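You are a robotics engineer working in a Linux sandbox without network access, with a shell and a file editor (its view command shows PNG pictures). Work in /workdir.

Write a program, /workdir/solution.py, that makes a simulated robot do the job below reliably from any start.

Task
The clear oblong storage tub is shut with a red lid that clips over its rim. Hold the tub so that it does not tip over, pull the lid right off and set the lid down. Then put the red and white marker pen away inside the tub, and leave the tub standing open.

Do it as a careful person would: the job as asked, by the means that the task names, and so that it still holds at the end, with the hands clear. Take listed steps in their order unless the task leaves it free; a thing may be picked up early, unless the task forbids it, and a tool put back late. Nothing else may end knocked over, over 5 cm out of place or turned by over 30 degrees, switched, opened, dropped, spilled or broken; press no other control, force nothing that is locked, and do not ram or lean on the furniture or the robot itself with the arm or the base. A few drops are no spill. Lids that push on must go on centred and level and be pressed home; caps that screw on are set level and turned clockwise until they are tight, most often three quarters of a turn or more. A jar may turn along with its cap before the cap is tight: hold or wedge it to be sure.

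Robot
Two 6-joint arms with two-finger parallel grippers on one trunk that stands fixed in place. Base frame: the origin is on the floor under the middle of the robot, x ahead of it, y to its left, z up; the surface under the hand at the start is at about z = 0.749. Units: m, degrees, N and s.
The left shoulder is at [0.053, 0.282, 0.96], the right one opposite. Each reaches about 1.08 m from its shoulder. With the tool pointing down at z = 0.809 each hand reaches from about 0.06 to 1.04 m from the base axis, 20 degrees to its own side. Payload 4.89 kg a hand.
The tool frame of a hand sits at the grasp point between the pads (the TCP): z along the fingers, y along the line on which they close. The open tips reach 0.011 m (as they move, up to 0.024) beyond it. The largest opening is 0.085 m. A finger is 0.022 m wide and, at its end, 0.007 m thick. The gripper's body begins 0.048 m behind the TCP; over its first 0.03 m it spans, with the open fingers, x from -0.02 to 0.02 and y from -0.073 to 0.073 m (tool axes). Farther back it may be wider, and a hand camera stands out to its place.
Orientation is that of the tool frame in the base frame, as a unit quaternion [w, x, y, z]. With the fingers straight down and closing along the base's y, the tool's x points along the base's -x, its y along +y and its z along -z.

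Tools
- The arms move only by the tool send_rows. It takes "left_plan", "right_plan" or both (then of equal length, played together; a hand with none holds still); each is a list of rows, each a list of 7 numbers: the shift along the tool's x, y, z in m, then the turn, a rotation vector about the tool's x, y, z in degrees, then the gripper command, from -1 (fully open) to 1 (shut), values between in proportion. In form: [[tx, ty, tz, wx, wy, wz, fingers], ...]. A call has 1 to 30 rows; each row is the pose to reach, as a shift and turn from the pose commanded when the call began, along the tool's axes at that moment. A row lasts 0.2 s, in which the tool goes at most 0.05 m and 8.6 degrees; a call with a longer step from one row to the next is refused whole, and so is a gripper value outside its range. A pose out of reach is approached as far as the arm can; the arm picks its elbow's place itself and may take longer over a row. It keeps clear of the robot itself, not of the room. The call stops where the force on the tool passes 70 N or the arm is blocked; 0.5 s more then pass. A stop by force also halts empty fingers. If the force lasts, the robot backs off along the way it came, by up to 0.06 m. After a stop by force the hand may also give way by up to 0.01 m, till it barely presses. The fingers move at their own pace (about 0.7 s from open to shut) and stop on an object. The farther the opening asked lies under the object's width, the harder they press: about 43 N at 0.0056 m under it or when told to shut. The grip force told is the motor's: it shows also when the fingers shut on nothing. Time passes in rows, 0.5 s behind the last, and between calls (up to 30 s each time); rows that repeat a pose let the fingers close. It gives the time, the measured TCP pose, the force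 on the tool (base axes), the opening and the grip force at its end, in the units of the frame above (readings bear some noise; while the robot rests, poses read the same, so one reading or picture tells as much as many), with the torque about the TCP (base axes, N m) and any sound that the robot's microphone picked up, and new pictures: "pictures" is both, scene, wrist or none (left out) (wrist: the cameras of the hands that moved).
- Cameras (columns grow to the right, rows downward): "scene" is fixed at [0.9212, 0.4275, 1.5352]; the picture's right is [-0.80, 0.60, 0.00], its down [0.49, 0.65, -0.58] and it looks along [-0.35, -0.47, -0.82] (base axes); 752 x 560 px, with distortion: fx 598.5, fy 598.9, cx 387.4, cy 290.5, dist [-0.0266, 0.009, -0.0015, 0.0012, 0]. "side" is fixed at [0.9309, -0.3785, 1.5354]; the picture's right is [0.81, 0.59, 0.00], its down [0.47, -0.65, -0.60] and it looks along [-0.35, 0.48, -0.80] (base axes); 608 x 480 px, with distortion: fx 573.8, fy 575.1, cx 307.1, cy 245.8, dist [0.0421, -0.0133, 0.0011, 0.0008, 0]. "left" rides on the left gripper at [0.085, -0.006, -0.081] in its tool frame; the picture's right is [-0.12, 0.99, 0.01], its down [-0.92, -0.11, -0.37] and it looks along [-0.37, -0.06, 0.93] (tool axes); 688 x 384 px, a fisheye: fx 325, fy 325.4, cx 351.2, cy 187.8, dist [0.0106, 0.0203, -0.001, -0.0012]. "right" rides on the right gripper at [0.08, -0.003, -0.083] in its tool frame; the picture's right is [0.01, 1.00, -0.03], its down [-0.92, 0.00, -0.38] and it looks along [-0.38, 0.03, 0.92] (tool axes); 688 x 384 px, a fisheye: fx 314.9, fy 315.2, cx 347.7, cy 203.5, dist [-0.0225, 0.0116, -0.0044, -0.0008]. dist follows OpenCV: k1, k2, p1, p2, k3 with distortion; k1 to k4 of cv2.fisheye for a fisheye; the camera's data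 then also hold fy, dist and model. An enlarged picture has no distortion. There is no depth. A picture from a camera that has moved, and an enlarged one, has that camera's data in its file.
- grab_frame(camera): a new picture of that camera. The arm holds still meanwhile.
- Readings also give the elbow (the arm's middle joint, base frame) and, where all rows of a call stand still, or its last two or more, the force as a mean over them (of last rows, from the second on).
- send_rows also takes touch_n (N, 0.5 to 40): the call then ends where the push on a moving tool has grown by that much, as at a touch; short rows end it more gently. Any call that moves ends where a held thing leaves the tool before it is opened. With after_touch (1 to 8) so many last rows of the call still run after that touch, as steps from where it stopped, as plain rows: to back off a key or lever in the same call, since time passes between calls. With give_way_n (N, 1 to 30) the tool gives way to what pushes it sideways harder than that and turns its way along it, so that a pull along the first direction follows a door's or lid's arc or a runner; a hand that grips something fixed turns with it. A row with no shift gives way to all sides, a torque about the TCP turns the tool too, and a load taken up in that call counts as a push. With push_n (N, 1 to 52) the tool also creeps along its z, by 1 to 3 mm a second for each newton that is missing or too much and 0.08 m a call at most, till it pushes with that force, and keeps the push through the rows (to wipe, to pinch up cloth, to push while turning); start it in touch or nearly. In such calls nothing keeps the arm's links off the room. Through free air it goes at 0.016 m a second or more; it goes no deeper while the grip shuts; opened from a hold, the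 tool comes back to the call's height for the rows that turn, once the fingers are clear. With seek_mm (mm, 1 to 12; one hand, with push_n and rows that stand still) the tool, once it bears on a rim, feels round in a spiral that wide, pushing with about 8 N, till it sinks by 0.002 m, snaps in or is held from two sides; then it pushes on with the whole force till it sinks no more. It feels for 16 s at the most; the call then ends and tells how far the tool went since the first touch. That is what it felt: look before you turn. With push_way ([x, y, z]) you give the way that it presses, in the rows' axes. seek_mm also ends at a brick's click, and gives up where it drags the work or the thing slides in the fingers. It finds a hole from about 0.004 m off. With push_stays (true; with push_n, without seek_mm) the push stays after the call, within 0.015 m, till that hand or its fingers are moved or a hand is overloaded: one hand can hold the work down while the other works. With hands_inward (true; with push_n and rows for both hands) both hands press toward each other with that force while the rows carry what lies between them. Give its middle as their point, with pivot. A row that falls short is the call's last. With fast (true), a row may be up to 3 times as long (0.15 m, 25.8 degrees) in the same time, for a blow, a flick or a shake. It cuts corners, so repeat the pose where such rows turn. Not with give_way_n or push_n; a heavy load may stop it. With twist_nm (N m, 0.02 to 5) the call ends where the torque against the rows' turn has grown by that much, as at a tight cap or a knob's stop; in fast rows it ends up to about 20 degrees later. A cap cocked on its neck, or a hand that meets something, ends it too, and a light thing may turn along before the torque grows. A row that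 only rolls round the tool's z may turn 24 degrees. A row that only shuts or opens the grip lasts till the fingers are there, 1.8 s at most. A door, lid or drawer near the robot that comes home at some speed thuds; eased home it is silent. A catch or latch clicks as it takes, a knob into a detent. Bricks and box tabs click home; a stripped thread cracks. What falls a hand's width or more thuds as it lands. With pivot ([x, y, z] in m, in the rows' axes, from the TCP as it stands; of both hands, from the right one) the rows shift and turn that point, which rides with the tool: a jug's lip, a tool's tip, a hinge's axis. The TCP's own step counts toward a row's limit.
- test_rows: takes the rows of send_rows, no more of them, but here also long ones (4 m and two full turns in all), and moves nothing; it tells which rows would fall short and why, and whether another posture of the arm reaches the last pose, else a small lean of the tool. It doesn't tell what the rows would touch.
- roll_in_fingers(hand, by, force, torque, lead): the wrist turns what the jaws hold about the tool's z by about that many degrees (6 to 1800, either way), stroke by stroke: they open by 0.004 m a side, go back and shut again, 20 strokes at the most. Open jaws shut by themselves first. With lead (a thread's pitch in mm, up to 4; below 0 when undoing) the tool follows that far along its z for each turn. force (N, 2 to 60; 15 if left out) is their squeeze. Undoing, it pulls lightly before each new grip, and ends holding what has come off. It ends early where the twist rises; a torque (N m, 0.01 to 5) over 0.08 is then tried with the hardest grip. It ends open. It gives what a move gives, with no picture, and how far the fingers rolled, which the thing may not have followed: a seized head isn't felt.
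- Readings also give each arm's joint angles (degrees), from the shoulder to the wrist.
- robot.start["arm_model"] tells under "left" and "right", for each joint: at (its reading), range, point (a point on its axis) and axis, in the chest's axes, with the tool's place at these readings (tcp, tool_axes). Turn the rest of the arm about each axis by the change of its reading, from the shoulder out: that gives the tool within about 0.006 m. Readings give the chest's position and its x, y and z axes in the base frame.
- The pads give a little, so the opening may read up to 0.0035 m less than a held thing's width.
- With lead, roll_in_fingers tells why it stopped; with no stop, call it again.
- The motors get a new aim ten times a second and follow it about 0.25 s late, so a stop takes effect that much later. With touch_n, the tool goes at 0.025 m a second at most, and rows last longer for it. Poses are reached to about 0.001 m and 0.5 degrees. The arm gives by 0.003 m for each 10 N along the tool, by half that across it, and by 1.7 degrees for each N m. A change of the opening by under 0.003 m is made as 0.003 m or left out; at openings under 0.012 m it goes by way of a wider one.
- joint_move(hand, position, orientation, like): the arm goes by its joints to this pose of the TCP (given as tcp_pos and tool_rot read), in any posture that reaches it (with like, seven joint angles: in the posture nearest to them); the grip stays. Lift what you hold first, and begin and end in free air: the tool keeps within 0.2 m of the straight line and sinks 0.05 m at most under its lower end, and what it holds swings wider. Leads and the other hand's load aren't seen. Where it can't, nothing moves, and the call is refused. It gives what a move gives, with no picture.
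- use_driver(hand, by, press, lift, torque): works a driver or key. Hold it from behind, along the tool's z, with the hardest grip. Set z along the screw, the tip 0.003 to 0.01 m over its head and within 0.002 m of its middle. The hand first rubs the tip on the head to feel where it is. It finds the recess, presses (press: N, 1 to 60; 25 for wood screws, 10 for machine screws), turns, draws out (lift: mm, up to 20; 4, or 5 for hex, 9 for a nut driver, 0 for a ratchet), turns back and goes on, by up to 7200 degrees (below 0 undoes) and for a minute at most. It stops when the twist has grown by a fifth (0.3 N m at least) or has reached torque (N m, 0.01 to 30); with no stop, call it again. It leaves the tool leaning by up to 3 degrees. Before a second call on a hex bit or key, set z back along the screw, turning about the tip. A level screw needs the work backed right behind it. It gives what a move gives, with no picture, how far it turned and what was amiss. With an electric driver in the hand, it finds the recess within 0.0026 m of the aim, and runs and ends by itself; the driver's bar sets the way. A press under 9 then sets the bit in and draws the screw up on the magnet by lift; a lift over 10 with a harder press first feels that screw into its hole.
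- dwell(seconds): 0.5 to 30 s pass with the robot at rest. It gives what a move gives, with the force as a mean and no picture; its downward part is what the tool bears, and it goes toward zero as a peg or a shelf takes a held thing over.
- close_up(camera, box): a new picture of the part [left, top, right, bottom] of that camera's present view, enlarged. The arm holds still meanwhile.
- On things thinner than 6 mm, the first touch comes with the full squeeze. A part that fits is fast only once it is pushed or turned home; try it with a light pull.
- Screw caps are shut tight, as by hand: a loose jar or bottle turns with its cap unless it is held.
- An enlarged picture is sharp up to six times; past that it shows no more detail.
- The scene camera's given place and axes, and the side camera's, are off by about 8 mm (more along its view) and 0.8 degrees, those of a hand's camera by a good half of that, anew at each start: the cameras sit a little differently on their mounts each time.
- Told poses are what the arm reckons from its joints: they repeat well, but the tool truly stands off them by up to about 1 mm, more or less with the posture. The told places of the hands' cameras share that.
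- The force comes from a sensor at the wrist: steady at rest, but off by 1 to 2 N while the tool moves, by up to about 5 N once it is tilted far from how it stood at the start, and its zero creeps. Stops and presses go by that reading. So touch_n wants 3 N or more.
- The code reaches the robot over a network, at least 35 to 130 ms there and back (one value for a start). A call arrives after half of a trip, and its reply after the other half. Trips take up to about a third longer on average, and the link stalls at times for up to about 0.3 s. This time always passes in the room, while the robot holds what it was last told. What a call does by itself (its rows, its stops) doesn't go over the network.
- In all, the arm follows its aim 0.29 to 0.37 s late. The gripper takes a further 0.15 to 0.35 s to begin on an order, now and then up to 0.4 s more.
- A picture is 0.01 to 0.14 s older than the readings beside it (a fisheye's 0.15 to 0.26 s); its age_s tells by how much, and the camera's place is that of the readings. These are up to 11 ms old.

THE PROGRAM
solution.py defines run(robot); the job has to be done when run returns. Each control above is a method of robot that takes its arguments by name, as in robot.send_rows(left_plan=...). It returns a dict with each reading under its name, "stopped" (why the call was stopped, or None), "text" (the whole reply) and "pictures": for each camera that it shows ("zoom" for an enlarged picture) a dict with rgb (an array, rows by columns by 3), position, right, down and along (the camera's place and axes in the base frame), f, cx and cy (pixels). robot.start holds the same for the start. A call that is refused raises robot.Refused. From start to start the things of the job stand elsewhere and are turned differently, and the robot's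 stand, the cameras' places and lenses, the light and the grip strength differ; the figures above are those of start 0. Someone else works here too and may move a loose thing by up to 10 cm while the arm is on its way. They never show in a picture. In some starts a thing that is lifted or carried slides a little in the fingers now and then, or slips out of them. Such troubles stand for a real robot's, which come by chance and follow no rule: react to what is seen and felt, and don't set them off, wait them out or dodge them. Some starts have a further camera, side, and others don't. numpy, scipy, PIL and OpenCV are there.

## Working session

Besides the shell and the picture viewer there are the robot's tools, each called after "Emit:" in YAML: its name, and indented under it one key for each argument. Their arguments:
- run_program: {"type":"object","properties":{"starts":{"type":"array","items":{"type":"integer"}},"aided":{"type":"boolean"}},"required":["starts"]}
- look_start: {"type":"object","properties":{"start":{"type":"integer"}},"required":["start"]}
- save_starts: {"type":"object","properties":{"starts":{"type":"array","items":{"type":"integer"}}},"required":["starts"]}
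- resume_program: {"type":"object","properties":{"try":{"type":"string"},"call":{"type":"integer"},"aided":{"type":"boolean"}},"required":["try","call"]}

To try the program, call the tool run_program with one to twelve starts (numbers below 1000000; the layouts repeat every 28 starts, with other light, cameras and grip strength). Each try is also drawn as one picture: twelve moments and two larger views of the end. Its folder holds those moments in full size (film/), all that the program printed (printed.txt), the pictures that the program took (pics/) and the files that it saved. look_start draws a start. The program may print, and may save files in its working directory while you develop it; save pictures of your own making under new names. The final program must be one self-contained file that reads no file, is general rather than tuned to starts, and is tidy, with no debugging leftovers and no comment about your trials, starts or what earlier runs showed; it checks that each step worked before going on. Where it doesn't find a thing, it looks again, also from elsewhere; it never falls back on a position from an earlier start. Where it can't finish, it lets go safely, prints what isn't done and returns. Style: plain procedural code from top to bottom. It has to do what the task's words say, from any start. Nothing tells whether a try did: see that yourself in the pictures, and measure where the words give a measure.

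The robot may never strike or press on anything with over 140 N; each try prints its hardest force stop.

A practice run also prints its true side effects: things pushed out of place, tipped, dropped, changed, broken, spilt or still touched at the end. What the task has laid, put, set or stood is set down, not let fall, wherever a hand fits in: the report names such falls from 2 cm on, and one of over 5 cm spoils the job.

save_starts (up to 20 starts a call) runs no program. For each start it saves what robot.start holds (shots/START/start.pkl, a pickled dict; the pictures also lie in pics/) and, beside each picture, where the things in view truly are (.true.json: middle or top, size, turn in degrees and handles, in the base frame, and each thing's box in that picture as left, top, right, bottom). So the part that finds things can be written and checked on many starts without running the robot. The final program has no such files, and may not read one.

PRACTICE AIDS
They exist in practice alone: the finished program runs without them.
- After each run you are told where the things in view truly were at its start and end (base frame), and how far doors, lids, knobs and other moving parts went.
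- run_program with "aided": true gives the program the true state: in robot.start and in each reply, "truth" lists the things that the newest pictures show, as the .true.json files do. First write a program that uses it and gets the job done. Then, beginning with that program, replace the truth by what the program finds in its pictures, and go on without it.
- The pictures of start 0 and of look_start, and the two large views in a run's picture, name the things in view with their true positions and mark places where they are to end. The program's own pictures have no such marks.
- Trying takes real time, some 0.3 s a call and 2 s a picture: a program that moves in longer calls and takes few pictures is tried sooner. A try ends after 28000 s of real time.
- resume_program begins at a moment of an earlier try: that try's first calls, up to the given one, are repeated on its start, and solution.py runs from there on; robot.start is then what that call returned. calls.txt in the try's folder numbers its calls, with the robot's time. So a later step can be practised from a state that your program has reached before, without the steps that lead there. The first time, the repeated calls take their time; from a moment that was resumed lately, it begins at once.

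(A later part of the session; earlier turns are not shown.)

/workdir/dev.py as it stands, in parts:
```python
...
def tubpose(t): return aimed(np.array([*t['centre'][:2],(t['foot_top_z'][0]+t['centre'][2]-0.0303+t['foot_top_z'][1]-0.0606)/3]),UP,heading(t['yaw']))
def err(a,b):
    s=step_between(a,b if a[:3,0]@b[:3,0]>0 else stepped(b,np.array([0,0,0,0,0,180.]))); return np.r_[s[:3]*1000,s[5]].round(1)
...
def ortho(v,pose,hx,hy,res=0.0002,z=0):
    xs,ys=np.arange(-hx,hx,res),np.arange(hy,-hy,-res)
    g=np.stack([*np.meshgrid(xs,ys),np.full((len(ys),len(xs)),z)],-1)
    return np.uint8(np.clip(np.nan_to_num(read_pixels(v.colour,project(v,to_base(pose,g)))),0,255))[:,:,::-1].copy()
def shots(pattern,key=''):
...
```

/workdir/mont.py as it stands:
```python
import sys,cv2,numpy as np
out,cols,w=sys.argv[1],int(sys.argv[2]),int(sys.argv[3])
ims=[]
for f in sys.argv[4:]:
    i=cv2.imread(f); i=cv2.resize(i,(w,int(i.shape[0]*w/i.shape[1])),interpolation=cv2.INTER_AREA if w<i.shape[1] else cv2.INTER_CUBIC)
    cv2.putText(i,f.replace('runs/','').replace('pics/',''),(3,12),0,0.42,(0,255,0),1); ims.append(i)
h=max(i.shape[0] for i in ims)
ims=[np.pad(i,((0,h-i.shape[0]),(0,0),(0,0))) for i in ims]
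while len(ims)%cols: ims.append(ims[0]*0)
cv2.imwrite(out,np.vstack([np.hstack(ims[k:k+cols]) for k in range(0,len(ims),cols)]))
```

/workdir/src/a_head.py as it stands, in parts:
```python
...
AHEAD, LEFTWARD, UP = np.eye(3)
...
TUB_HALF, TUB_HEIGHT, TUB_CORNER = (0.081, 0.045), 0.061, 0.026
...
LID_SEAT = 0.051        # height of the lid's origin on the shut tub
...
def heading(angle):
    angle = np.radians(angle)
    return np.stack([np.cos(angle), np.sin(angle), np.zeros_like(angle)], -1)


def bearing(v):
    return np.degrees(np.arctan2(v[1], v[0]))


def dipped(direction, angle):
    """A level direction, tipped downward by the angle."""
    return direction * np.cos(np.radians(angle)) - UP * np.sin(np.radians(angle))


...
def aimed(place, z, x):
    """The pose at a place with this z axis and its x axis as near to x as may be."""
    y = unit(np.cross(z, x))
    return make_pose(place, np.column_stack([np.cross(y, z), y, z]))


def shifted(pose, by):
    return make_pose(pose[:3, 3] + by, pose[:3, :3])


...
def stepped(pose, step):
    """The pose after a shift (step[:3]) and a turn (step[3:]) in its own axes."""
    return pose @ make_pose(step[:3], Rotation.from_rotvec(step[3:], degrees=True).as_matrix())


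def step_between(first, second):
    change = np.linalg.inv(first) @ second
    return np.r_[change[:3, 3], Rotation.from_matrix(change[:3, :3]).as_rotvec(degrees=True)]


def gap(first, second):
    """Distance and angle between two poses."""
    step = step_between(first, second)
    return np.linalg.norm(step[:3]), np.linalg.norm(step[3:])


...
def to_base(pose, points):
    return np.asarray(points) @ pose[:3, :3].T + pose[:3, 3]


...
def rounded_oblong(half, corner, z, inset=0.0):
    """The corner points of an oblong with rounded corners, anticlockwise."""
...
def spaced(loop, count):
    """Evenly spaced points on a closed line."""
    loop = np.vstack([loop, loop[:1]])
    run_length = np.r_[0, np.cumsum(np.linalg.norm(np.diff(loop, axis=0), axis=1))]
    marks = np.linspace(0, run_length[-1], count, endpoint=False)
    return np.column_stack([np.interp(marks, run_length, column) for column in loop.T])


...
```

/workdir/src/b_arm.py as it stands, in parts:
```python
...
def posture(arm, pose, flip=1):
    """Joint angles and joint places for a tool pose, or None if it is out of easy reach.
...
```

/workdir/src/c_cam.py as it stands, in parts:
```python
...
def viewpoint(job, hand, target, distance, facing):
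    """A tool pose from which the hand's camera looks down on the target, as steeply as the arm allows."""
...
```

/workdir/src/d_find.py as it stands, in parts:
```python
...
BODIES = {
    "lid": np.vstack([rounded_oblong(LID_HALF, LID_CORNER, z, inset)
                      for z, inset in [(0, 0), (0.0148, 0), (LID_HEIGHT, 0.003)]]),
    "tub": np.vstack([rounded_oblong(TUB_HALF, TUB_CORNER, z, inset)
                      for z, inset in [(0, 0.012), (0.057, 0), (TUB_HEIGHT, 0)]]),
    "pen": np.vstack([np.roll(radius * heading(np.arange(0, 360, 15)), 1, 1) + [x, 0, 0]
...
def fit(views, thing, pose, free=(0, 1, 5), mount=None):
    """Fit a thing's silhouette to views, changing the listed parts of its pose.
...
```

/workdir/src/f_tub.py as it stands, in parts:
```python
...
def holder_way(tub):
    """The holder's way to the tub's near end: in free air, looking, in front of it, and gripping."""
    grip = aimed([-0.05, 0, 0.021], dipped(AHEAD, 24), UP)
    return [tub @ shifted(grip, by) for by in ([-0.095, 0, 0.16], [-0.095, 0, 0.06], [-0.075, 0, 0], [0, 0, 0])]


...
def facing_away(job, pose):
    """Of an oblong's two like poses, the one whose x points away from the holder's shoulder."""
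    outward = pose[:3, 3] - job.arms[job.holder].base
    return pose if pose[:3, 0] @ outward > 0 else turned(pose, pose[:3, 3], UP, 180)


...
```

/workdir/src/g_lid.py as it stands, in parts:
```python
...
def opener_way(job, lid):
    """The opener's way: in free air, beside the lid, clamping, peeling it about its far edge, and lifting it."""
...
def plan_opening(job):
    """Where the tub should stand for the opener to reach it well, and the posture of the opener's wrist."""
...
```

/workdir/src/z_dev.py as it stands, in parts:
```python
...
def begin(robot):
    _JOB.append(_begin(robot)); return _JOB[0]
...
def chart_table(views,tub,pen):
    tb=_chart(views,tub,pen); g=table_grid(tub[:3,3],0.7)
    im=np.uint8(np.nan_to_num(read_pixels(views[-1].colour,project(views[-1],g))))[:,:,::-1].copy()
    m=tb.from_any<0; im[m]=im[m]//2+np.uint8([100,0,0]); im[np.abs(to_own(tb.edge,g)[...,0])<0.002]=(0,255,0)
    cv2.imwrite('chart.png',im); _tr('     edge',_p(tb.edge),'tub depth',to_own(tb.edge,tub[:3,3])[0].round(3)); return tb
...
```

```bash
cd /workdir && for s in 0 2 3 5 6 9; do echo == $s; grep "CHOICE\|fit lid [35]\|fit pen\|fit tub\|edge\|STOP\|sight tub" runs/015_start$s/trace.txt | cut -c1-200; done; python mont.py m0.png 3 600 runs/015_start{2,5,9}/chart.png $(ls runs/015_start6/film/*.png | tail -3 | head -1) $(ls runs/015_start9/film/*.png | tail -3| head -1) runs/015_start9/pics/0[1-9]*right.png; ls runs/015_start9/film
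```

```text
== 0
     fit lid 3 [0.8364 0.1563 0.8054] yaw 122.9 pitch 0.0 share 0.97 [ 0.0078  0.0021  0.0034 -0.8757  0.2265 -0.0489] | true [0.837, 0.156, 0.808] -57.0 tilt 0 z [0.8, 0.817]
     fit lid 5 [0.8363 0.1562 0.8003] yaw -57.4 pitch 0.0 share 0.87 [ 0.0065  0.0016  0.0079 -0.6013  0.45    0.2804] | true [0.837, 0.156, 0.808] -57.0 tilt 0 z [0.8, 0.817]
     edge [0.7853 0.2098 0.7493] yaw -46.4 pitch 0.0 tub depth 0.074
     CHOICE reach the lid with the other hand [ 0.06  0.    0.   -1.  ] room 0.040 0.0s
     CHOICE set the lid down [  0.28   0.1  -75.  ] room 0.020 0.6s
34 set_lid_down/move r t 68.0 [0.5596, -0.0668, 0.7785] F [1.7, 0.6, 1.8] w 0.0203 STOP stopped in row 19 (right hand): the force on the tool changed by as much as was asked; the commanded pose now li
     sight tub 0.81 [0.8372 0.1569 0.7493] yaw 121.6 pitch 0.0 | true [0.838, 0.156, 0.779] -58.0 tilt 0 z [0.749, 0.81]
     CHOICE reach the pen [-1  0  0] room 0.027 0.0s
     fit pen 1 [ 0.7141 -0.1745  0.7583] yaw 30.4 pitch 0.0 share 0.89  | true [0.714, -0.175, 0.758] 31.0 tilt 0 z [0.749, 0.767]
     CHOICE bring the pen to the tub [1] room 0.115 0.0s
     fit tub 1 [0.837  0.1554 0.7493] yaw 121.0 pitch 0.0 share 0.58  | true [0.838, 0.156, 0.779] -58.0 tilt 0 z [0.749, 0.81]
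     fit pen 1 [0.8362 0.1557 0.8397] yaw -58.9 pitch -2.6 share 0.80  | true [0.837, 0.155, 0.84] -58.0 tilt 1 z [0.83, 0.85]
== 2
     fit lid 3 [0.8628 0.2662 0.8127] yaw 123.0 pitch 0.0 share 0.94 [-0.0052 -0.0012 -0.0115  0.1658 -0.0385 -0.1769] | true [0.863, 0.267, 0.815] -57.0 tilt 0 z [0.807, 0.824]
     fit lid 5 [0.8628 0.2662 0.8067] yaw -56.9 pitch 0.0 share 0.93 [-0.0054 -0.0018 -0.0066  0.507   0.0056 -0.257 ] | true [0.863, 0.267, 0.815] -57.0 tilt 0 z [0.807, 0.824]
     edge [0.7994 0.3183 0.7557] yaw -39.4 pitch 0.0 tub depth 0.082
     CHOICE reach the lid with the other hand [0. 0. 0. 1.] room 0.096 0.0s
     CHOICE set the lid down [  0.4    0.11 -60.  ] room 0.022 1.2s
34 set_lid_down/move r t 67.0 [0.575, -0.0514, 0.7851] F [-1.4, -2.4, 0.5] w 0.0204 STOP stopped in row 20 (right hand): the force on the tool changed by as much as was asked; the commanded pose now l
     sight tub 0.67 [0.8631 0.2656 0.7557] yaw 123.4 pitch 0.0 | true [0.863, 0.267, 0.786] -57.0 tilt 0 z [0.756, 0.817]
     CHOICE reach the pen [1 0 0] room 0.069 0.0s
     fit pen 1 [ 0.713  -0.0484  0.7647] yaw -116.6 pitch 0.0 share 0.07  | true [0.734, 0.116, 0.766] -123.0 tilt 108 z [0.753, 0.779]
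     CHOICE reach the pen [1 0 0] room 0.116 0.0s
     fit pen 1 [0.7337 0.1154 0.7647] yaw -122.4 pitch 0.0 share 0.88  | true [0.734, 0.116, 0.766] -123.0 tilt 108 z [0.753, 0.779]
     CHOICE bring the pen to the tub [-1] room 0.083 0.0s
     fit tub 1 [0.862  0.2665 0.7557] yaw 123.9 pitch 0.0 share 0.51  | true [0.863, 0.267, 0.786] -57.0 tilt 0 z [0.756, 0.817]
     fit pen 1 [0.8628 0.2666 0.85  ] yaw -56.2 pitch -0.3 share 0.64  | true [0.863, 0.268, 0.851] -57.0 tilt 108 z [0.838, 0.865]
== 3
     fit lid 3 [0.8165 0.2165 0.8142] yaw 132.9 pitch 0.0 share 0.99 [ 0.0022 -0.0014 -0.0112 -0.201   0.0235 -0.1345] | true [0.817, 0.216, 0.816] -47.0 tilt 0 z [0.808, 0.825]
     fit lid 5 [0.8166 0.2165 0.8084] yaw -47.4 pitch 0.0 share 0.90 [ 0.0027 -0.004  -0.0063 -0.2212 -0.0569  0.1375] | true [0.817, 0.216, 0.816] -47.0 tilt 0 z [0.808, 0.825]
     edge [0.7576 0.2675 0.7574] yaw -40.9 pitch 0.0 tub depth 0.078
     CHOICE reach the lid with the other hand [0. 0. 0. 1.] room 0.051 0.0s
     CHOICE set the lid down [  0.22   0.12 -45.  ] room 0.020 0.4s
34 set_lid_down/move r t 63.1 [0.6474, 0.0189, 0.7872] F [0.1, 2.0, -3.2] w 0.0204 STOP stopped in row 20 (right hand): the force on the tool changed by as much as was asked; the commanded pose now li
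     sight tub 0.59 [0.8177 0.2154 0.7574] yaw 132.2 pitch 0.0 | true [0.817, 0.216, 0.787] -47.0 tilt 0 z [0.757, 0.818]
     CHOICE reach the pen [1 0 0] room 0.078 0.0s
     fit pen 1 [ 0.5307 -0.1548  0.7664] yaw -80.4 pitch 0.0 share 0.83  | true [0.529, -0.155, 0.766] -80.0 tilt 0 z [0.757, 0.775]
     CHOICE bring the pen to the tub [-1] room 0.032 0.0s
     fit tub 1 [0.8179 0.2168 0.7574] yaw 132.6 pitch 0.0 share 0.50  | true [0.817, 0.216, 0.787] -47.0 tilt 0 z [0.757, 0.818]
     fit pen 1 [0.818  0.2153 0.849 ] yaw -47.9 pitch -0.8 share 0.82  | true [0.816, 0.214, 0.85] -48.0 tilt 0 z [0.84, 0.859]
== 5
     fit lid 3 [0.8504 0.1032 0.8044] yaw 124.9 pitch 0.0 share 0.97 [ 0.0012  0.0022 -0.0035 -0.3559  0.1232  0.0377] | true [0.851, 0.104, 0.805] -55.0 tilt 0 z [0.797, 0.813]
     fit lid 5 [0.8505 0.1029 0.7966] yaw -55.4 pitch 0.0 share 0.88 [ 0.0012 -0.0008  0.0032 -0.2863  0.0073  0.2693] | true [0.851, 0.104, 0.805] -55.0 tilt 0 z [0.797, 0.813]
     edge [0.789  0.1631 0.7456] yaw -44.4 pitch 0.0 tub depth 0.086
     CHOICE reach the lid with the other hand [ 0.04  0.    0.   -1.  ] room 0.021 0.0s
     CHOICE set the lid down [  0.42   0.18 -60.  ] room 0.021 1.4s
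36 set_lid_down/move r t 71.3 [0.542, -0.2773, 0.7794] F [-1.6, -1.4, 1.6] w 0.0205 STOP stopped in row 17 (right hand): the force on the tool changed by as much as was asked; the commanded pose now l
     sight tub 0.43 [0.8517 0.1023 0.7456] yaw 125.2 pitch 0.0 | true [0.851, 0.103, 0.776] -55.0 tilt 0 z [0.746, 0.806]
     CHOICE reach the pen [1 0 0] room 0.090 0.0s
     fit pen 1 [ 0.6402 -0.0993  0.7546] yaw -83.7 pitch 0.0 share 0.88  | true [0.639, -0.099, 0.755] -84.0 tilt 0 z [0.746, 0.764]
     CHOICE reach the pen [-1  0  0] room 0.023 0.0s
     fit pen 1 [ 0.742  -0.1198  0.7546] yaw -61.7 pitch 0.0 share 0.88  | true [0.743, -0.119, 0.754] -62.0 tilt 162 z [0.741, 0.766]
     CHOICE bring the pen to the tub [1] room 0.095 0.0s
     fit tub 1 [0.8504 0.1017 0.7456] yaw 125.0 pitch 0.0 share 0.47  | true [0.851, 0.103, 0.776] -55.0 tilt 0 z [0.746, 0.806]
     fit pen 1 [0.8513 0.1022 0.8376] yaw -54.9 pitch 0.3 share 0.74  | true [0.852, 0.103, 0.836] -55.0 tilt 162 z [0.824, 0.849]
== 6
     fit lid 3 [0.809  0.1231 0.8   ] yaw 121.5 pitch 0.0 share 0.96 [-0.0004 -0.0011 -0.0161 -0.3714  0.636   0.2198] | true [0.81, 0.124, 0.807] -59.0 tilt 0 z [0.799, 0.815]
     fit lid 5 [0.8091 0.1232 0.7979] yaw -58.8 pitch 0.0 share 0.94 [ 0.0002 -0.0011 -0.0143 -0.1978  0.5519  0.6583] | true [0.81, 0.124, 0.807] -59.0 tilt 0 z [0.799, 0.815]
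     edge [0.7548 0.1792 0.7469] yaw -45.8 pitch 0.0 tub depth 0.078
     CHOICE reach the lid with the other hand [ 0.02  0.    0.   -1.  ] room 0.043 0.0s
== 9
     fit lid 3 [0.571  0.6012 0.8009] yaw 177.2 pitch 0.0 share 0.97 [ 0.0057 -0.0019 -0.0064 -0.4352  0.2998 -0.041 ] | true [0.572, 0.601, 0.8] -3.0 tilt 0 z [0.792, 0.808]
     fit lid 5 [0.5709 0.601  0.7921] yaw -2.9 pitch 0.0 share 0.95 [ 0.0055 -0.003   0.0009  0.0238  0.3243 -0.0708] | true [0.572, 0.601, 0.8] -3.0 tilt 0 z [0.792, 0.808]
     edge [0.4933 0.609  0.7411] yaw -5.9 pitch 0.0 tub depth 0.078
     CHOICE reach the lid with the other hand [  0.06   0.   -15.     1.  ] room 0.025 0.2s
00_0s.png
01_0s.png
02_1s.png
03_7s.png
04_12s.png
05_20s.png
06_34s.png
07_42s.png
08_50s.png
09_58s.png
10_58s.png
11_58s.png
```

View /workdir/m0.png

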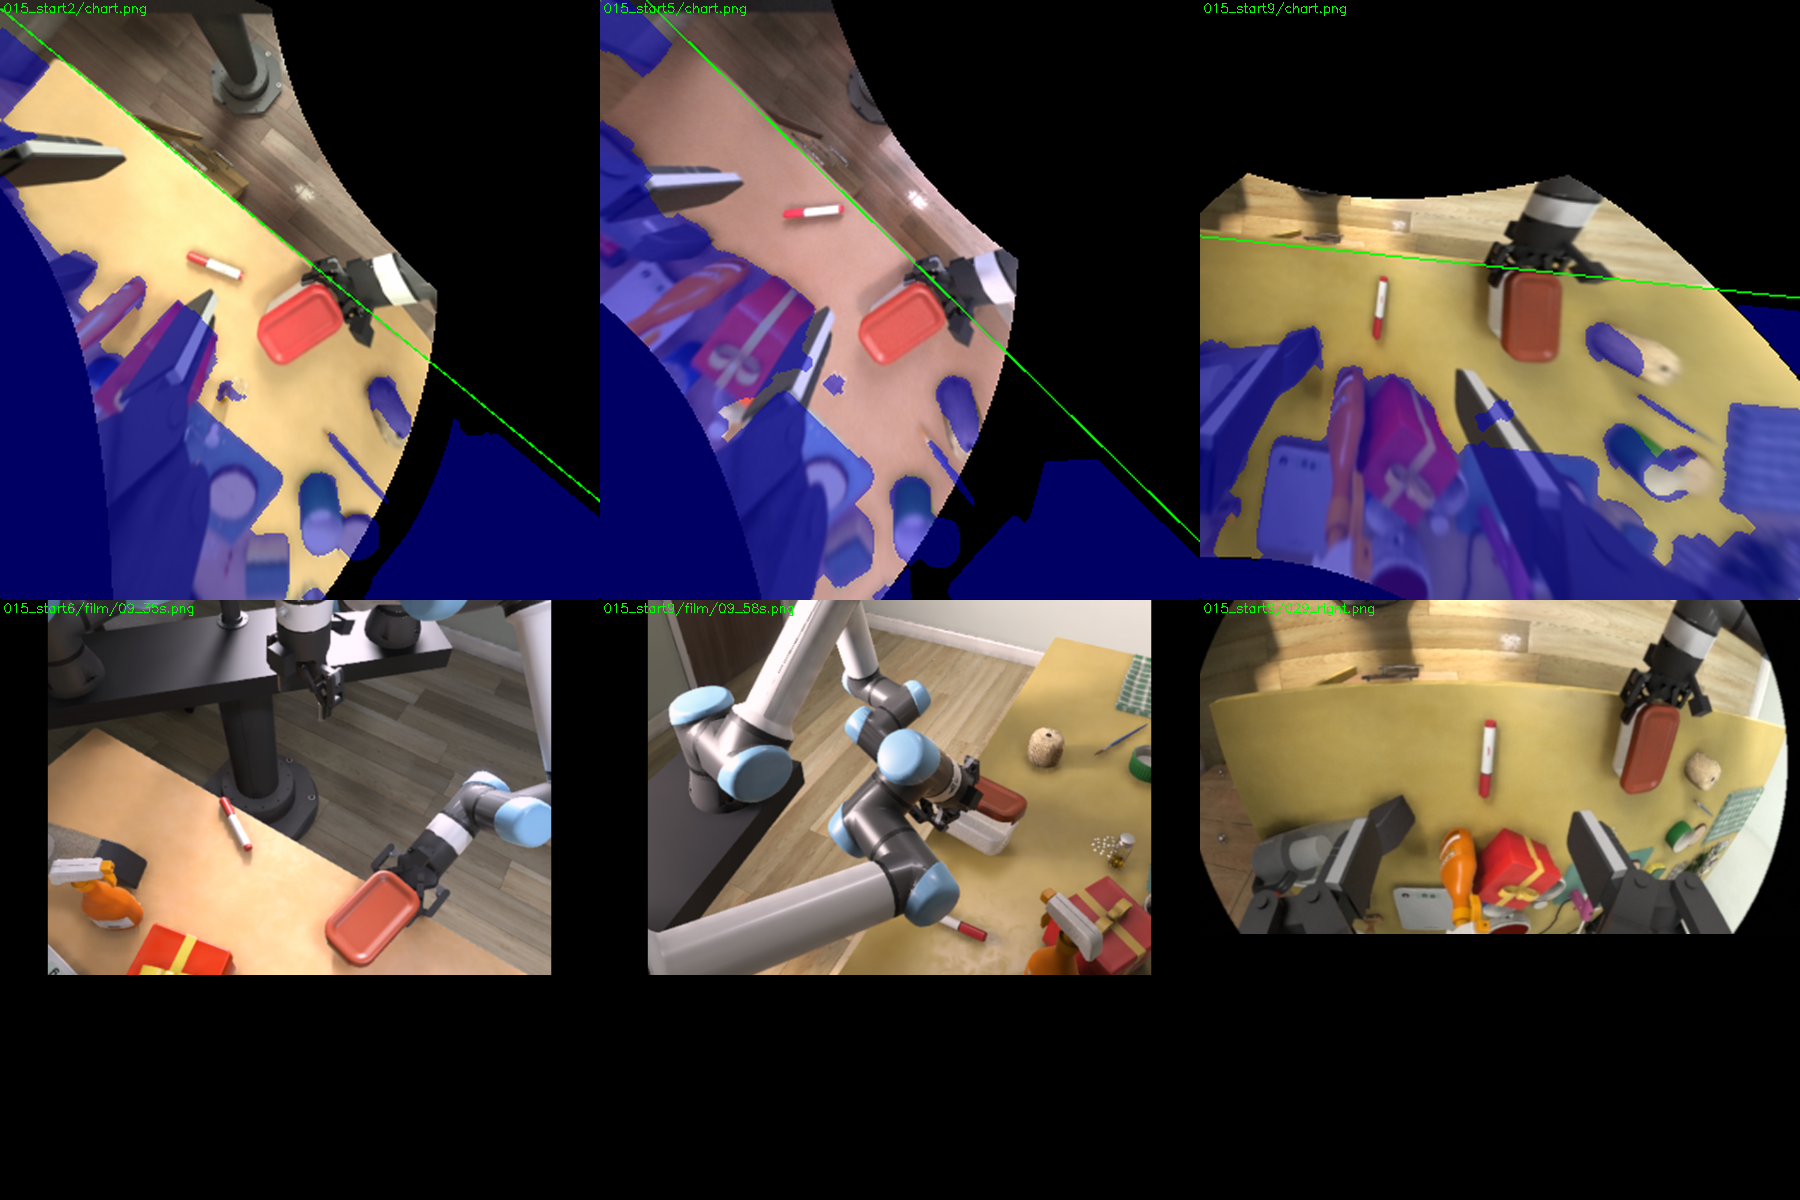

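```bash
cd /workdir && grep -A14 "CHOICE reach the pen" runs/015_start5/trace.txt | cut -c1-330 | head -20; grep -B4 -A8 "CHOICE reach the pen" runs/015_start2/trace.txt | cut -c1-200 | head -14; tail -12 runs/015_start9/trace.txt | cut -c1-200
cat > t.py <<'E'
from dev import *
ims=[]
for s in shots('015*','stow_pen/locate/look/take_view:left'):
    if 'trimmings tub' in s.T:
        tp=tubpose(s.T['trimmings tub'])
        if np.linalg.norm(s.tools['left'][:2,3]-tp[:2,3])<0.1:
            f,_,sh=fit([s.view],'tub',tp); im=ortho(s.view,f,0.095,0.058,0.0002,0.061)
            for p in spaced(rounded_oblong(TUB_HALF,TUB_CORNER,0),100): cv2.circle(im,(int((p[0]+0.095)/0.0002),int((0.058-p[1])/0.0002)),2,(255,0,0),-1)
            ims.append(cv2.resize(im,None,fx=0.66,fy=0.66))
cv2.imwrite('m0.png',np.vstack([np.hstack(ims[0:3]),np.hstack(ims[4:7])]))
E
python t.py
```

```text
     CHOICE reach the pen [1 0 0] room 0.090 0.0s
53 stow_pen/pick_pen_up/swing_to l t 105.6 [0.646, -0.1053, 0.8914] F [0.3, -0.4, 0.1] w 0.0853  
55 stow_pen/pick_pen_up/travel/move l t 108.6 [0.6399, -0.1002, 0.822] F [0.2, -0.3, 0.7] w 0.04  
56 stow_pen/pick_pen_up/take_view left
     fit pen 1 [ 0.6402 -0.0993  0.7546] yaw -83.7 pitch 0.0 share 0.88  | true [0.639, -0.099, 0.755] -84.0 tilt 0 z [0.746, 0.764]
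57 stow_pen/pick_pen_up/move l t 112.2 [0.6404, -0.0988, 0.7712] F [0.2, 0.1, 0.5] w 0.04  
58 stow_pen/pick_pen_up/set_jaws l t 114.1 [0.6404, -0.0988, 0.7712] F [0.4, -0.1, 0.7] w 0.0  
59 stow_pen/pick_pen_up/move l t 116.6 [0.6458, -0.1055, 0.8565] F [0.2, -0.3, 0.1] w 0.0  
60 stow_pen/locate/swing_to l t 120.2 [0.5743, -0.0473, 0.9856] F [0.2, -0.2, 0.4] w 0.0  
62 stow_pen/locate/look/take_view left
     sight pen 0.49 [ 0.7417 -0.1198  0.7546] yaw -61.2 pitch 0.0 | true [0.743, -0.119, 0.754] -62.0 tilt 162 z [0.741, 0.766]
     CHOICE reach the pen [-1  0  0] room 0.023 0.0s
63 stow_pen/pick_pen_up/swing_to l t 122.8 [0.6855, -0.0642, 0.8919] F [0.1, -0.4, 1.0] w 0.0  
65 stow_pen/pick_pen_up/travel/move l t 126.1 [0.7421, -0.1197, 0.8218] F [0.3, 0.2, 0.2] w 0.04  
66 stow_pen/pick_pen_up/take_view left
     fit pen 1 [ 0.742  -0.1198  0.7546] yaw -61.7 pitch 0.0 share 0.88  | true [0.743, -0.119, 0.754] -62.0 tilt 162 z [0.741, 0.766]
67 stow_pen/pick_pen_up/move l t 129.7 [0.7419, -0.1195, 0.7713] F [0.1, -0.4, 0.5] w 0.04  
68 stow_pen/pick_pen_up/set_jaws l t 131.6 [0.7419, -0.1195, 0.7714] F [0.4, -0.3, 0.5] w 0.0166  
69 stow_pen/pick_pen_up/move l t 134.7 [0.6861, -0.0648, 0.8566] F [0.1, -0.5, 0.0] w 0.0166  
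     CHOICE bring the pen to the tub [1] room 0.095 0.0s
     sight tub 0.67 [0.8631 0.2656 0.7557] yaw 123.4 pitch 0.0 | true [0.863, 0.267, 0.786] -57.0 tilt 0 z [0.756, 0.817]
47 stow_pen/locate/swing_to l t 92.1 [0.7248, 0.0984, 1.0037] F [0.0, 0.7, -0.5] w 0.0851  
49 stow_pen/locate/look/take_view left
     sight pen 0.77 [0.7738 0.0753 0.7647] yaw -112.1 pitch 0.0 | true [0.773, 0.077, 0.765] -112.0 tilt 0 z [0.756, 0.774]
     CHOICE reach the pen [1 0 0] room 0.069 0.0s
50 stow_pen/pick_pen_up/swing_to l t 96.3 [0.7355, 0.106, 0.902] F [0.4, 1.1, -0.5] w 0.0851  
52 stow_pen/pick_pen_up/travel/move l t 99.5 [0.7744, 0.076, 0.8316] F [0.7, 0.6, -0.1] w 0.0403  
53 stow_pen/pick_pen_up/take_view left
     fit pen 1 [ 0.713  -0.0484  0.7647] yaw -116.6 pitch 0.0 share 0.07  | true [0.734, 0.116, 0.766] -123.0 tilt 108 z [0.753, 0.779]
54 stow_pen/pick_pen_up/move l t 101.9 [0.735, 0.1068, 0.8669] F [0.4, 0.8, -0.6] w 0.0403  
55 stow_pen/locate/swing_to l t 104.8 [0.7248, 0.1047, 1.0038] F [0.4, 0.8, -0.3] w 0.0403  
57 stow_pen/locate/look/take_view left
     sight pen 0.85 [0.7334 0.1152 0.7647] yaw -122.3 pitch 0.0 | true [0.734, 0.116, 0.766] -123.0 tilt 108 z [0.753, 0.779]
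     CHOICE reach the pen [1 0 0] room 0.116 0.0s
     edge [0.4933 0.609  0.7411] yaw -5.9 pitch 0.0 tub depth 0.078
     CHOICE reach the lid with the other hand [  0.06   0.   -15.     1.  ] room 0.025 0.2s
25 pull_lid_off/slide_tub/travel/move l t 38.7 [0.5166, 0.5572, 0.7622] F [2.9, -1.3, 1.0] w 0.0776  
26 pull_lid_off/swing_to r t 42.2 [0.495, 0.374, 1.0044] F [1.2, -1.0, 0.5] w 0.085  
28 pull_lid_off/travel/move r t 45.6 [0.534, 0.4458, 0.8344] F [0.4, -1.4, 0.8] w 0.0363  
29 pull_lid_off/move r t 50.1 [0.5471, 0.486, 0.8095] F [0.9, -1.6, 1.0] w 0.0363  
30 pull_lid_off/set_jaws r t 51.9 [0.5471, 0.4859, 0.8097] F [1.0, -0.6, 0.7] w 0.0203  
31 pull_lid_off/move r t 57.8 [0.552, 0.5022, 0.8696] F [-0.4, -0.7, -0.7] w 0.0203  ['heard: pop']
32 set_lid_down/look/take_view scene
     sight pen 0.46 [0.5975 0.3141 0.7501] yaw -7.1 pitch 0.0 | true [0.584, 0.317, 0.75] -7.0 tilt 0 z [0.741, 0.759]
33 set_lid_down/look/take_view side
     sight pen 0.91 [0.5903 0.3198 0.7501] yaw -7.7 pitch 0.0 | true [0.584, 0.317, 0.75] -7.0 tilt 0 z [0.741, 0.759]
```

View /workdir/m0.png

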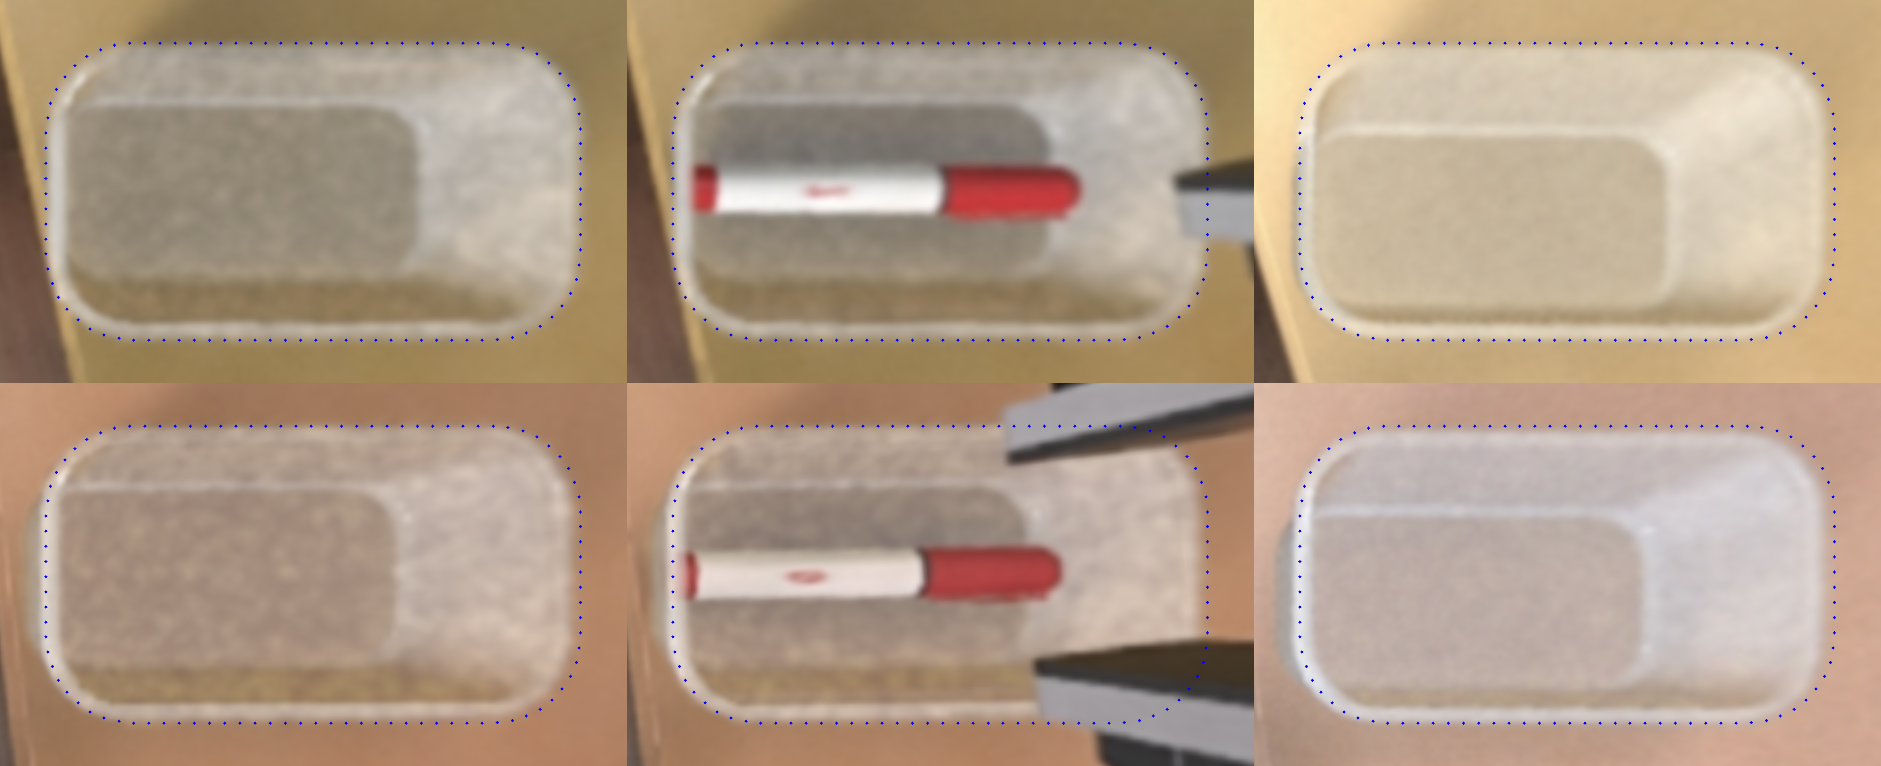

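```bash
cd /workdir && cat > t.py <<'E'
from dev import *
import dev
from scipy.optimize import minimize
data=[]
for s in shots('015*','take_view:left'):
    if 'trimmings tub' in s.T and 'stow' in s.who:
        tp=tubpose(s.T['trimmings tub'])
        if np.linalg.norm(s.tools['left'][:2,3]-tp[:2,3])<0.1: data.append((s,tp))
print(len(data))
def setm(p): dev.BODIES['tub']=np.vstack([rounded_oblong(p[:2],p[2],z,i) for z,i in [(0,p[3]),(p[4],0),(p[5],0)]])
def ev(p,show=False):
    setm(p); sh=[]
    for s,tp in data:
        f,_,x=fit([s.view],'tub',tp); sh.append(x)
        if show: print(s.name,round(x,2),err(tp,f))
    return np.mean(sh)
p=np.array([0.0802,0.0443,0.028,0.012,0.057,0.060]); best=ev(p); print(best)
for st in (1,0.5):
  for k,d in enumerate([0.0005,0.0005,0.002,0.002,0.002,0.001]):
    for sg in (1,-1):
        while True:
            q=p.copy(); q[k]+=sg*d*st; e=ev(q)
            if e>best+0.001: best,p=e,q
            else: break
print(p,best); ev(p,True)
E
python t.py
cat >> dev.py <<'E'
def rebuild(d):
    from tr import truth
    ss=list(shots(d)); n=int(d.split('start')[1])%28; st=pickle.load(open(f'/workdir/shots/{n if n<14 else 0}/start.pkl','rb'))
    top=[s for s in ss if 'view_shut_tub' in s.who][-3:]; strip=[s for s in ss if 'chart_strip' in s.who][0]
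    T={k:v for s in ss[:ss.index(strip)+1] for k,v in s.T.items()} if 0 else {k:v for s in [ss[0],ss[1],*top,strip] for k,v in s.T.items()}
    job=begin(SimpleNamespace(start=st)); job.holder,job.opener,job.side='left','right',1
    job.now=dict(st); job.now['left_joint angles']=[0,0,0,0,0,-30,0]
    job.tub=job.home=facing_away(job,tubpose(T['trimmings tub'])); p=T['marker pen']; job.pen=aimed(np.array(p['centre']),UP,heading(p['yaw']))
    job.table=chart_table([s.view for s in top+[strip]],job.tub,job.pen); return job
E
cat > t.py <<'E'
from dev import *
job=rebuild('015_start9')
tub,flip=plan_opening(job); print(flip,gap(job.home,tub))
w=opener_way(job,shifted(tub,LID_SEAT*UP)); arm=job.arms['right']
for p in w: s=posture(arm,p,flip); print(s.joints.round(),np.linalg.norm(s.cuff-arm.base))
E
python t.py
```

```text
12
0.7736111111111111
[0.0807 0.045  0.027  0.016  0.059  0.058 ] 0.8715277777777778
015_start0/47 0.96 [-0.2 -0.2  0.  -0.3]
015_start0/59 0.78 [-0.4 -1.2  0.  -0.3]
015_start0/67 0.91 [ 0.1 -0.2  0.  -0.4]
015_start2/46 0.98 [ 0.5 -0.7  0.   0.3]
015_start2/66 0.78 [ 0.4 -0.9  0.   0.2]
015_start2/74 0.86 [-0.  -0.7  0.   0.5]
015_start3/46 1.0 [-0.1  0.6  0.  -0.5]
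015_start3/58 0.75 [ 0.5  0.6  0.  -0.3]
015_start3/66 0.83 [-0.5  0.5  0.  -1. ]
015_start5/49 1.0 [-0.  -0.2  0.   0.1]
015_start5/71 0.8 [ 0.  -0.5  0.  -0. ]
015_start5/79 0.81 [0.  0.  0.  0.3]
1 (np.float64(0.059999999999999956), np.float64(14.999999999999998))
[ 47.  46.   0.  77. 181.  69.  77.] 0.6397135432517105
[ 49.  70.   0.  56. 184.  70.  78.] 0.721850182218921
[ 50.  79.   0.  40. 177.  71.  78.] 0.7680031713834203
[ 50.  77.   0.  40. 170.  72.  77.] 0.7687729777582102
[ 51.  76.   0.  37. 161.  74.  76.] 0.7737790192905202
[ 51.  76.   0.  33. 152.  75.  75.] 0.782867447044578
[ 51.  77.   0.  26. 141.  77.  74.] 0.7957904286996514
[ 52.  78.   0.  20. 136.  77.  74.] 0.8043779363309272
```

```bash
cd /workdir && cat >> dev.py <<'E'
def pose_at(arm,j):
    side=np.sign(arm.offset); pan,lean,_,bend,q4,q5,q6=j
    ahead=heading(side*pan); across=np.cross(UP,ahead)
    cuff=arm.base+arm.upper*dipped(ahead,lean-90)+arm.fore*dipped(ahead,lean+bend-90)
    link=dipped(ahead,lean+bend-q4)
    z=side*across*np.cos(np.radians(q5))+np.cross(across,link)*np.sin(np.radians(q5))
    return stepped(aimed(cuff+arm.offset*across+arm.link*link+arm.tool*z,z,-link),np.array([0,0,0,0,0,side*q6]))
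def bulge(arm,p,f,q,g):
    a,b=posture(arm,p,f).joints,posture(arm,q,g).joints
    assert gap(pose_at(arm,a),p)[1]<0.1 and gap(pose_at(arm,b),q)[0]<1e-3,(gap(pose_at(arm,a),p),gap(pose_at(arm,b),q))
    P=np.array([pose_at(arm,a+(b-a)*t)[:3,3] for t in np.linspace(0,1,21)]); d=P[-1]-P[0]
    t=np.clip((P-P[0])@d/(d@d),0,1)
    return round(float(np.linalg.norm(P-P[0]-t[:,None]*d,axis=1).max()),3),round(float(min(P[0,2],P[-1,2])-P[:,2].min()),3)
E
cat > t.py <<'E'
from dev import *
for n in (0,2,3,5,6,9):
    job=rebuild(f'015_start{n}'); L,R=job.arms['left'],job.arms['right']; tub=job.tub; lid=shifted(tub,LID_SEAT*UP)
    free=holder_way(tub)[0]
    print(n,[bulge(L,viewpoint(job,'left',lid[:3,3],0.29,heading(bearing(tub[:3,0])+t)),1,free,-1) for t in (-80,0,80)],end=' ')
    t2,flip=plan_opening(job)
    print('R',flip,bulge(R,viewpoint(job,'right',to_base(tub,[0.03,-0.28,0]),0.44,tub[:3,0]),1,opener_way(job,shifted(t2,LID_SEAT*UP))[0],flip))
E
python t.py; grep -h "hold_tub/swing_to" -B3 runs/015_start*/trace.txt | grep -v "sight\|fit" | cut -c1-90 | head -30; grep -A1 -B1 "joint_move" runs/015_start0/calls.txt | tr '\n' ';'
```

```text
0 [(0.164, 0.0), (0.166, 0.0), (0.163, 0.0)] R -1 (0.224, 0.0)
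2 [(0.167, 0.0), (0.164, 0.0), (0.157, 0.0)] R 1 (0.034, 0.004)
3 [(0.163, 0.0), (0.172, 0.0), (0.159, 0.0)] R 1 (0.028, 0.008)
5 [(0.17, 0.0), (0.172, 0.0), (0.157, 0.0)] R -1 (0.21, 0.0)
6 [(0.163, 0.0), (0.167, 0.0), (0.155, 0.0)] R -1 (0.211, 0.0)
9 [(0.147, 0.0), (0.157, 0.0), (0.155, 0.0)] R 1 (0.015, 0.004)
13 hold_tub/view_shut_tub/take_view left
14 hold_tub/swing_to l t 18.1 [0.758, 0.2781, 0.9351] F [4.1, 0.6, 1.7] w 0.085  
--
13 hold_tub/view_shut_tub/take_view left
14 hold_tub/swing_to l t 18.8 [0.7835, 0.3883, 0.9423] F [1.2, 1.4, -6.8] w 0.0851  
--
13 hold_tub/view_shut_tub/take_view left
14 hold_tub/swing_to l t 18.2 [0.7178, 0.3228, 0.9441] F [3.0, -4.3, -1.0] w 0.0852  
--
13 hold_tub/view_shut_tub/take_view left
14 hold_tub/swing_to l t 18.9 [0.7678, 0.2224, 0.934] F [-2.1, -3.3, -0.5] w 0.0853  
--
13 hold_tub/view_shut_tub/take_view left
14 hold_tub/swing_to l t 19.9 [0.7332, 0.2468, 0.9301] F [1.7, 0.7, 0.3] w 0.0852  
--
13 hold_tub/view_shut_tub/take_view left
14 hold_tub/swing_to l t 19.8 [0.4257, 0.6086, 0.9307] F [3.3, -1.9, 0.8] w 0.085  
2 0.7 s grab_frame;3 3.3 s joint_move;4 4.3 s dwell;5 6.1 s joint_move;6 7.2 s dwell;7 7.3 s grab_frame;8 9.9 s joint_move;9 10.9 s dwell;10 11.0 s grab_frame;11 13.5 s joint_move;12 14.6 s dwell;13 14.7 s grab_frame;14 18.1 s joint_move;15 19.2 s dwell;--;21 29.5 s send_rows;22 32.6 s joint_move;23 33.6 s dwell;--;25 37.1 s send_rows;26 41.6 s joint_move;27 42.7 s dwell;--;37 75.2 s send_rows;38 80.6 s joint_move;39 81.7 s dwell;--;44 91.3 s send_rows;45 94.6 s joint_move;46 95.7 s dwell;47 95.8 s grab_frame;48 98.1 s joint_move;49 99.2 s dwell;50 99.2 s grab_frame;51 102.6 s joint_move;52 103.7 s dwell;--;64 133.0 s send_rows;65 134.1 s joint_move;66 135.2 s dwell;67 135.3 s grab_frame;68 137.7 s joint_move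;69 138.8 s dwell;
```

```bash
cd /workdir && grep -E "^(12|20|26|32) " runs/012_start3/printed.txt | cut -c1-120; cut -c1-150 runs/011_start4/printed.txt | head -20; cat > t.py <<'E'
from dev import *
for s in range(14):
    st=pickle.load(open(f'shots/{s}/start.pkl','rb')); job=begin(SimpleNamespace(start=st)); print(s,job.cameras['left'][:3,3],job.cameras['left'][:3,2].round(2),round(st['pictures']['left']['f']),job.cameras['right'][:3,3])
def pen_close_by(view, pen, free=(0, 1, 5)):
    fits = [fit([view], "pen", shifted(pen, slide * pen[:3, 0]), free) for slide in np.linspace(-0.042, 0.042, 15)]
    print('   ',[ (round(f[2],2),round(step_between(pen,f[0])[0]*1000)) for f in fits])
    return max(fits, key=itemgetter(2))
for key,free in (('pick_pen_up',(0,1,5)),('lower_pen',(0,1,2,4,5))):
  for s in shots('015*',key):
    p=s.T['marker pen']; pp=aimed(np.array(p['centre']),UP,heading(p['yaw']))
    f,_,sh=pen_close_by(s.view,shifted(pp,0.0*pp[:3,0]),free); print(s.name,round(sh,2),err(pp,f))
E
python t.py | sed 's/np.float64//g'
```

```text
12 0.034599999999999964 [3.2, -5.3, -0.2] stopped in row 23 (left hand): the force on the tool changed by as much as was
20 0.02100000000000002 [3.1, -4.7, 0.5] stopped in row 30 (left hand): the force on the tool changed by as much as was a
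26 0.015199999999999991 [2.7, -4.2, -0.7] None
32 0.015199999999999991 [2.2, -3.3, -0.6] None
0.18330000000000002 [-2.2, 0.5, 0.5]
15 0.056599999999999984 [-1.9, 0.5, 1.1] None
0.05710000000000004 [-1.8, 0.1, 0.0]
22 0.05669999999999997 [-1.8, 0.3, 0.6] None
0.05669999999999997 [-2.0, 0.4, 0.4]
28 0.05569999999999997 [-1.7, 0.4, 0.8] None
0.055400000000000005 [-1.7, 0.4, 0.4]
35 0.05449999999999999 [-1.8, 0.5, 0.2] None
0 [ 0.0849 -0.006  -0.0812] [-0.37 -0.06  0.93] 325 [ 0.0799 -0.0032 -0.084 ]
1 [ 0.0768 -0.0002 -0.0791] [-0.39 -0.06  0.92] 336 [ 0.0825 -0.0052 -0.0825]
2 [ 0.0812  0.0053 -0.0825] [-0.39  0.01  0.92] 323 [ 0.0752  0.0055 -0.0771]
3 [ 0.075  0.003 -0.079] [-0.43 -0.03  0.9 ] 345 [ 0.0855  0.0057 -0.0811]
4 [ 0.0813  0.0066 -0.0827] [-0.45 -0.    0.89] 317 [ 0.0781 -0.0028 -0.0809]
5 [ 0.0779 -0.0013 -0.0796] [-0.46  0.03  0.89] 327 [ 0.0839  0.0025 -0.0835]
6 [ 0.0734 -0.0024 -0.0732] [-0.42  0.02  0.91] 312 [ 0.0817  0.0003 -0.0826]
7 [ 0.0761  0.0037 -0.0791] [-0.37 -0.05  0.93] 326 [ 0.0778  0.0043 -0.0819]
8 [ 0.0799  0.0044 -0.0791] [-0.35  0.04  0.94] 312 [ 0.0798 -0.0006 -0.0768]
9 [ 0.0824 -0.0035 -0.0791] [-0.39  0.    0.92] 342 [ 0.08   -0.0012 -0.0835]
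10 [ 0.0798  0.0037 -0.08  ] [-0.4  -0.05  0.91] 309 [ 0.076   0.0066 -0.0774]
11 [ 0.0788  0.001  -0.0828] [-0.48  0.06  0.88] 302 [ 0.0836  0.0051 -0.0822]
12 [ 0.0807 -0.0041 -0.0792] [-0.43 -0.05  0.9 ] 308 [ 0.0811 -0.0005 -0.0799]
13 [ 0.083   0.0018 -0.0821] [-0.49  0.01  0.87] 333 [ 0.0803 -0.0065 -0.0792]
    [((0.47), -28), ((0.54), -22), ((0.6), -16), ((0.68), -10), ((0.76), -4), ((0.91), 0), ((0.88), 0), ((0.87), 0), ((0.87), 0), ((0.9), 0), ((0.93), 2), ((0.54), 24), ((0.58), 24), ((0.49), 25), ((0.38), 45)]
015_start0/54 0.93 [ 2.4  0.3  0.  -0.6]
    [((0.2), -33), ((0.25), -26), ((0.3), -21), ((0.32), -14), ((0.49), -9), ((0.62), -2), ((0.72), 2), ((0.69), 2), ((0.72), 2), ((0.64), 2), ((0.35), 44), ((0.19), 52), ((0.18), 88), ((0.16), 94), ((0.2), 111)]
015_start2/53 0.72 [1.6 1.  0.  0.5]
    [((0.39), -34), ((0.46), -27), ((0.47), -25), ((0.58), -15), ((0.65), -11), ((0.72), -6), ((0.86), 2), ((0.86), 2), ((0.86), 2), ((0.86), 2), ((0.88), 2), ((0.05), 125), ((0.07), 118), ((0.03), 152), ((0.05), 106)]
015_start2/61 0.88 [2.1 0.1 0.  0.6]
    [((0.36), -38), ((0.47), -27), ((0.51), -19), ((0.57), -13), ((0.62), -9), ((0.86), 0), ((0.86), 0), ((0.86), 0), ((0.85), 0), ((0.84), 0), ((0.78), 1), ((0.73), 3), ((0.43), 39), ((0.34), 39), ((0.24), 48)]
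015_start3/53 0.86 [-0.1  1.7  0.  -0.3]
    [((0.37), -41), ((0.47), -29), ((0.53), -20), ((0.57), -14), ((0.62), -9), ((0.88), 0), ((0.88), 0), ((0.88), 0), ((0.88), 0), ((0.87), 0), ((0.88), 1), ((0.34), 107), ((0.33), 93), ((0.37), 89), ((0.31), 49)]
015_start5/56 0.88 [0.4 1.2 0.  0.3]
    [((0.49), -29), ((0.54), -22), ((0.58), -15), ((0.64), -8), ((0.77), -1), ((0.89), 0), ((0.86), 0), ((0.86), 0), ((0.86), 0), ((0.84), 0), ((0.83), 3), ((0.85), 3), ((0.72), -5), ((0.65), -16), ((0.37), 189)]
015_start5/66 0.89 [ 0.2 -1.3  0.   0.3]
    [((0.44), -22), ((0.45), -23), ((0.52), -11), ((0.6), -6), ((0.73), -2), ((0.8), -1), ((0.7), 1), ((0.81), -1), ((0.78), 1), ((0.66), 12), ((0.55), 18), ((0.14), -62), ((0.08), -20), ((0.09), -95), ((0.53), 29)]
015_start0/59 0.81 [-0.9 -0.3 -0.5 -0.8]
    [((0.32), -27), ((0.4), -22), ((0.42), -17), ((0.41), -18), ((0.51), -11), ((0.52), -8), ((0.72), 1), ((0.65), 1), ((0.64), 1), ((0.23), 34), ((0.29), 31), ((0.18), 100), ((0.0), 130), ((0.0), 141), ((0.0), 150)]
015_start2/66 0.72 [ 0.6 -0.9 -1.   0.8]
    [((0.54), -37), ((0.6), -30), ((0.63), -24), ((0.66), -19), ((0.62), -10), ((0.76), -9), ((0.82), -1), ((0.83), 0), ((0.83), 0), ((0.82), 1), ((0.82), 0), ((0.0), -137), ((0.36), 36), ((0.36), 37), ((0.42), 18)]
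015_start3/58 0.83 [ 0.4  2.4 -1.   0.1]
    [((0.5), -28), ((0.51), -27), ((0.54), -21), ((0.54), -16), ((0.55), -12), ((0.62), -7), ((0.64), -6), ((0.74), 0), ((0.67), 5), ((0.74), 0), ((0.71), 2), ((0.53), 9), ((0.57), 7), ((0.6), 6), ((0.15), -91)]
015_start5/71 0.74 [ 0.3 -1.   1.7  0.1]
```

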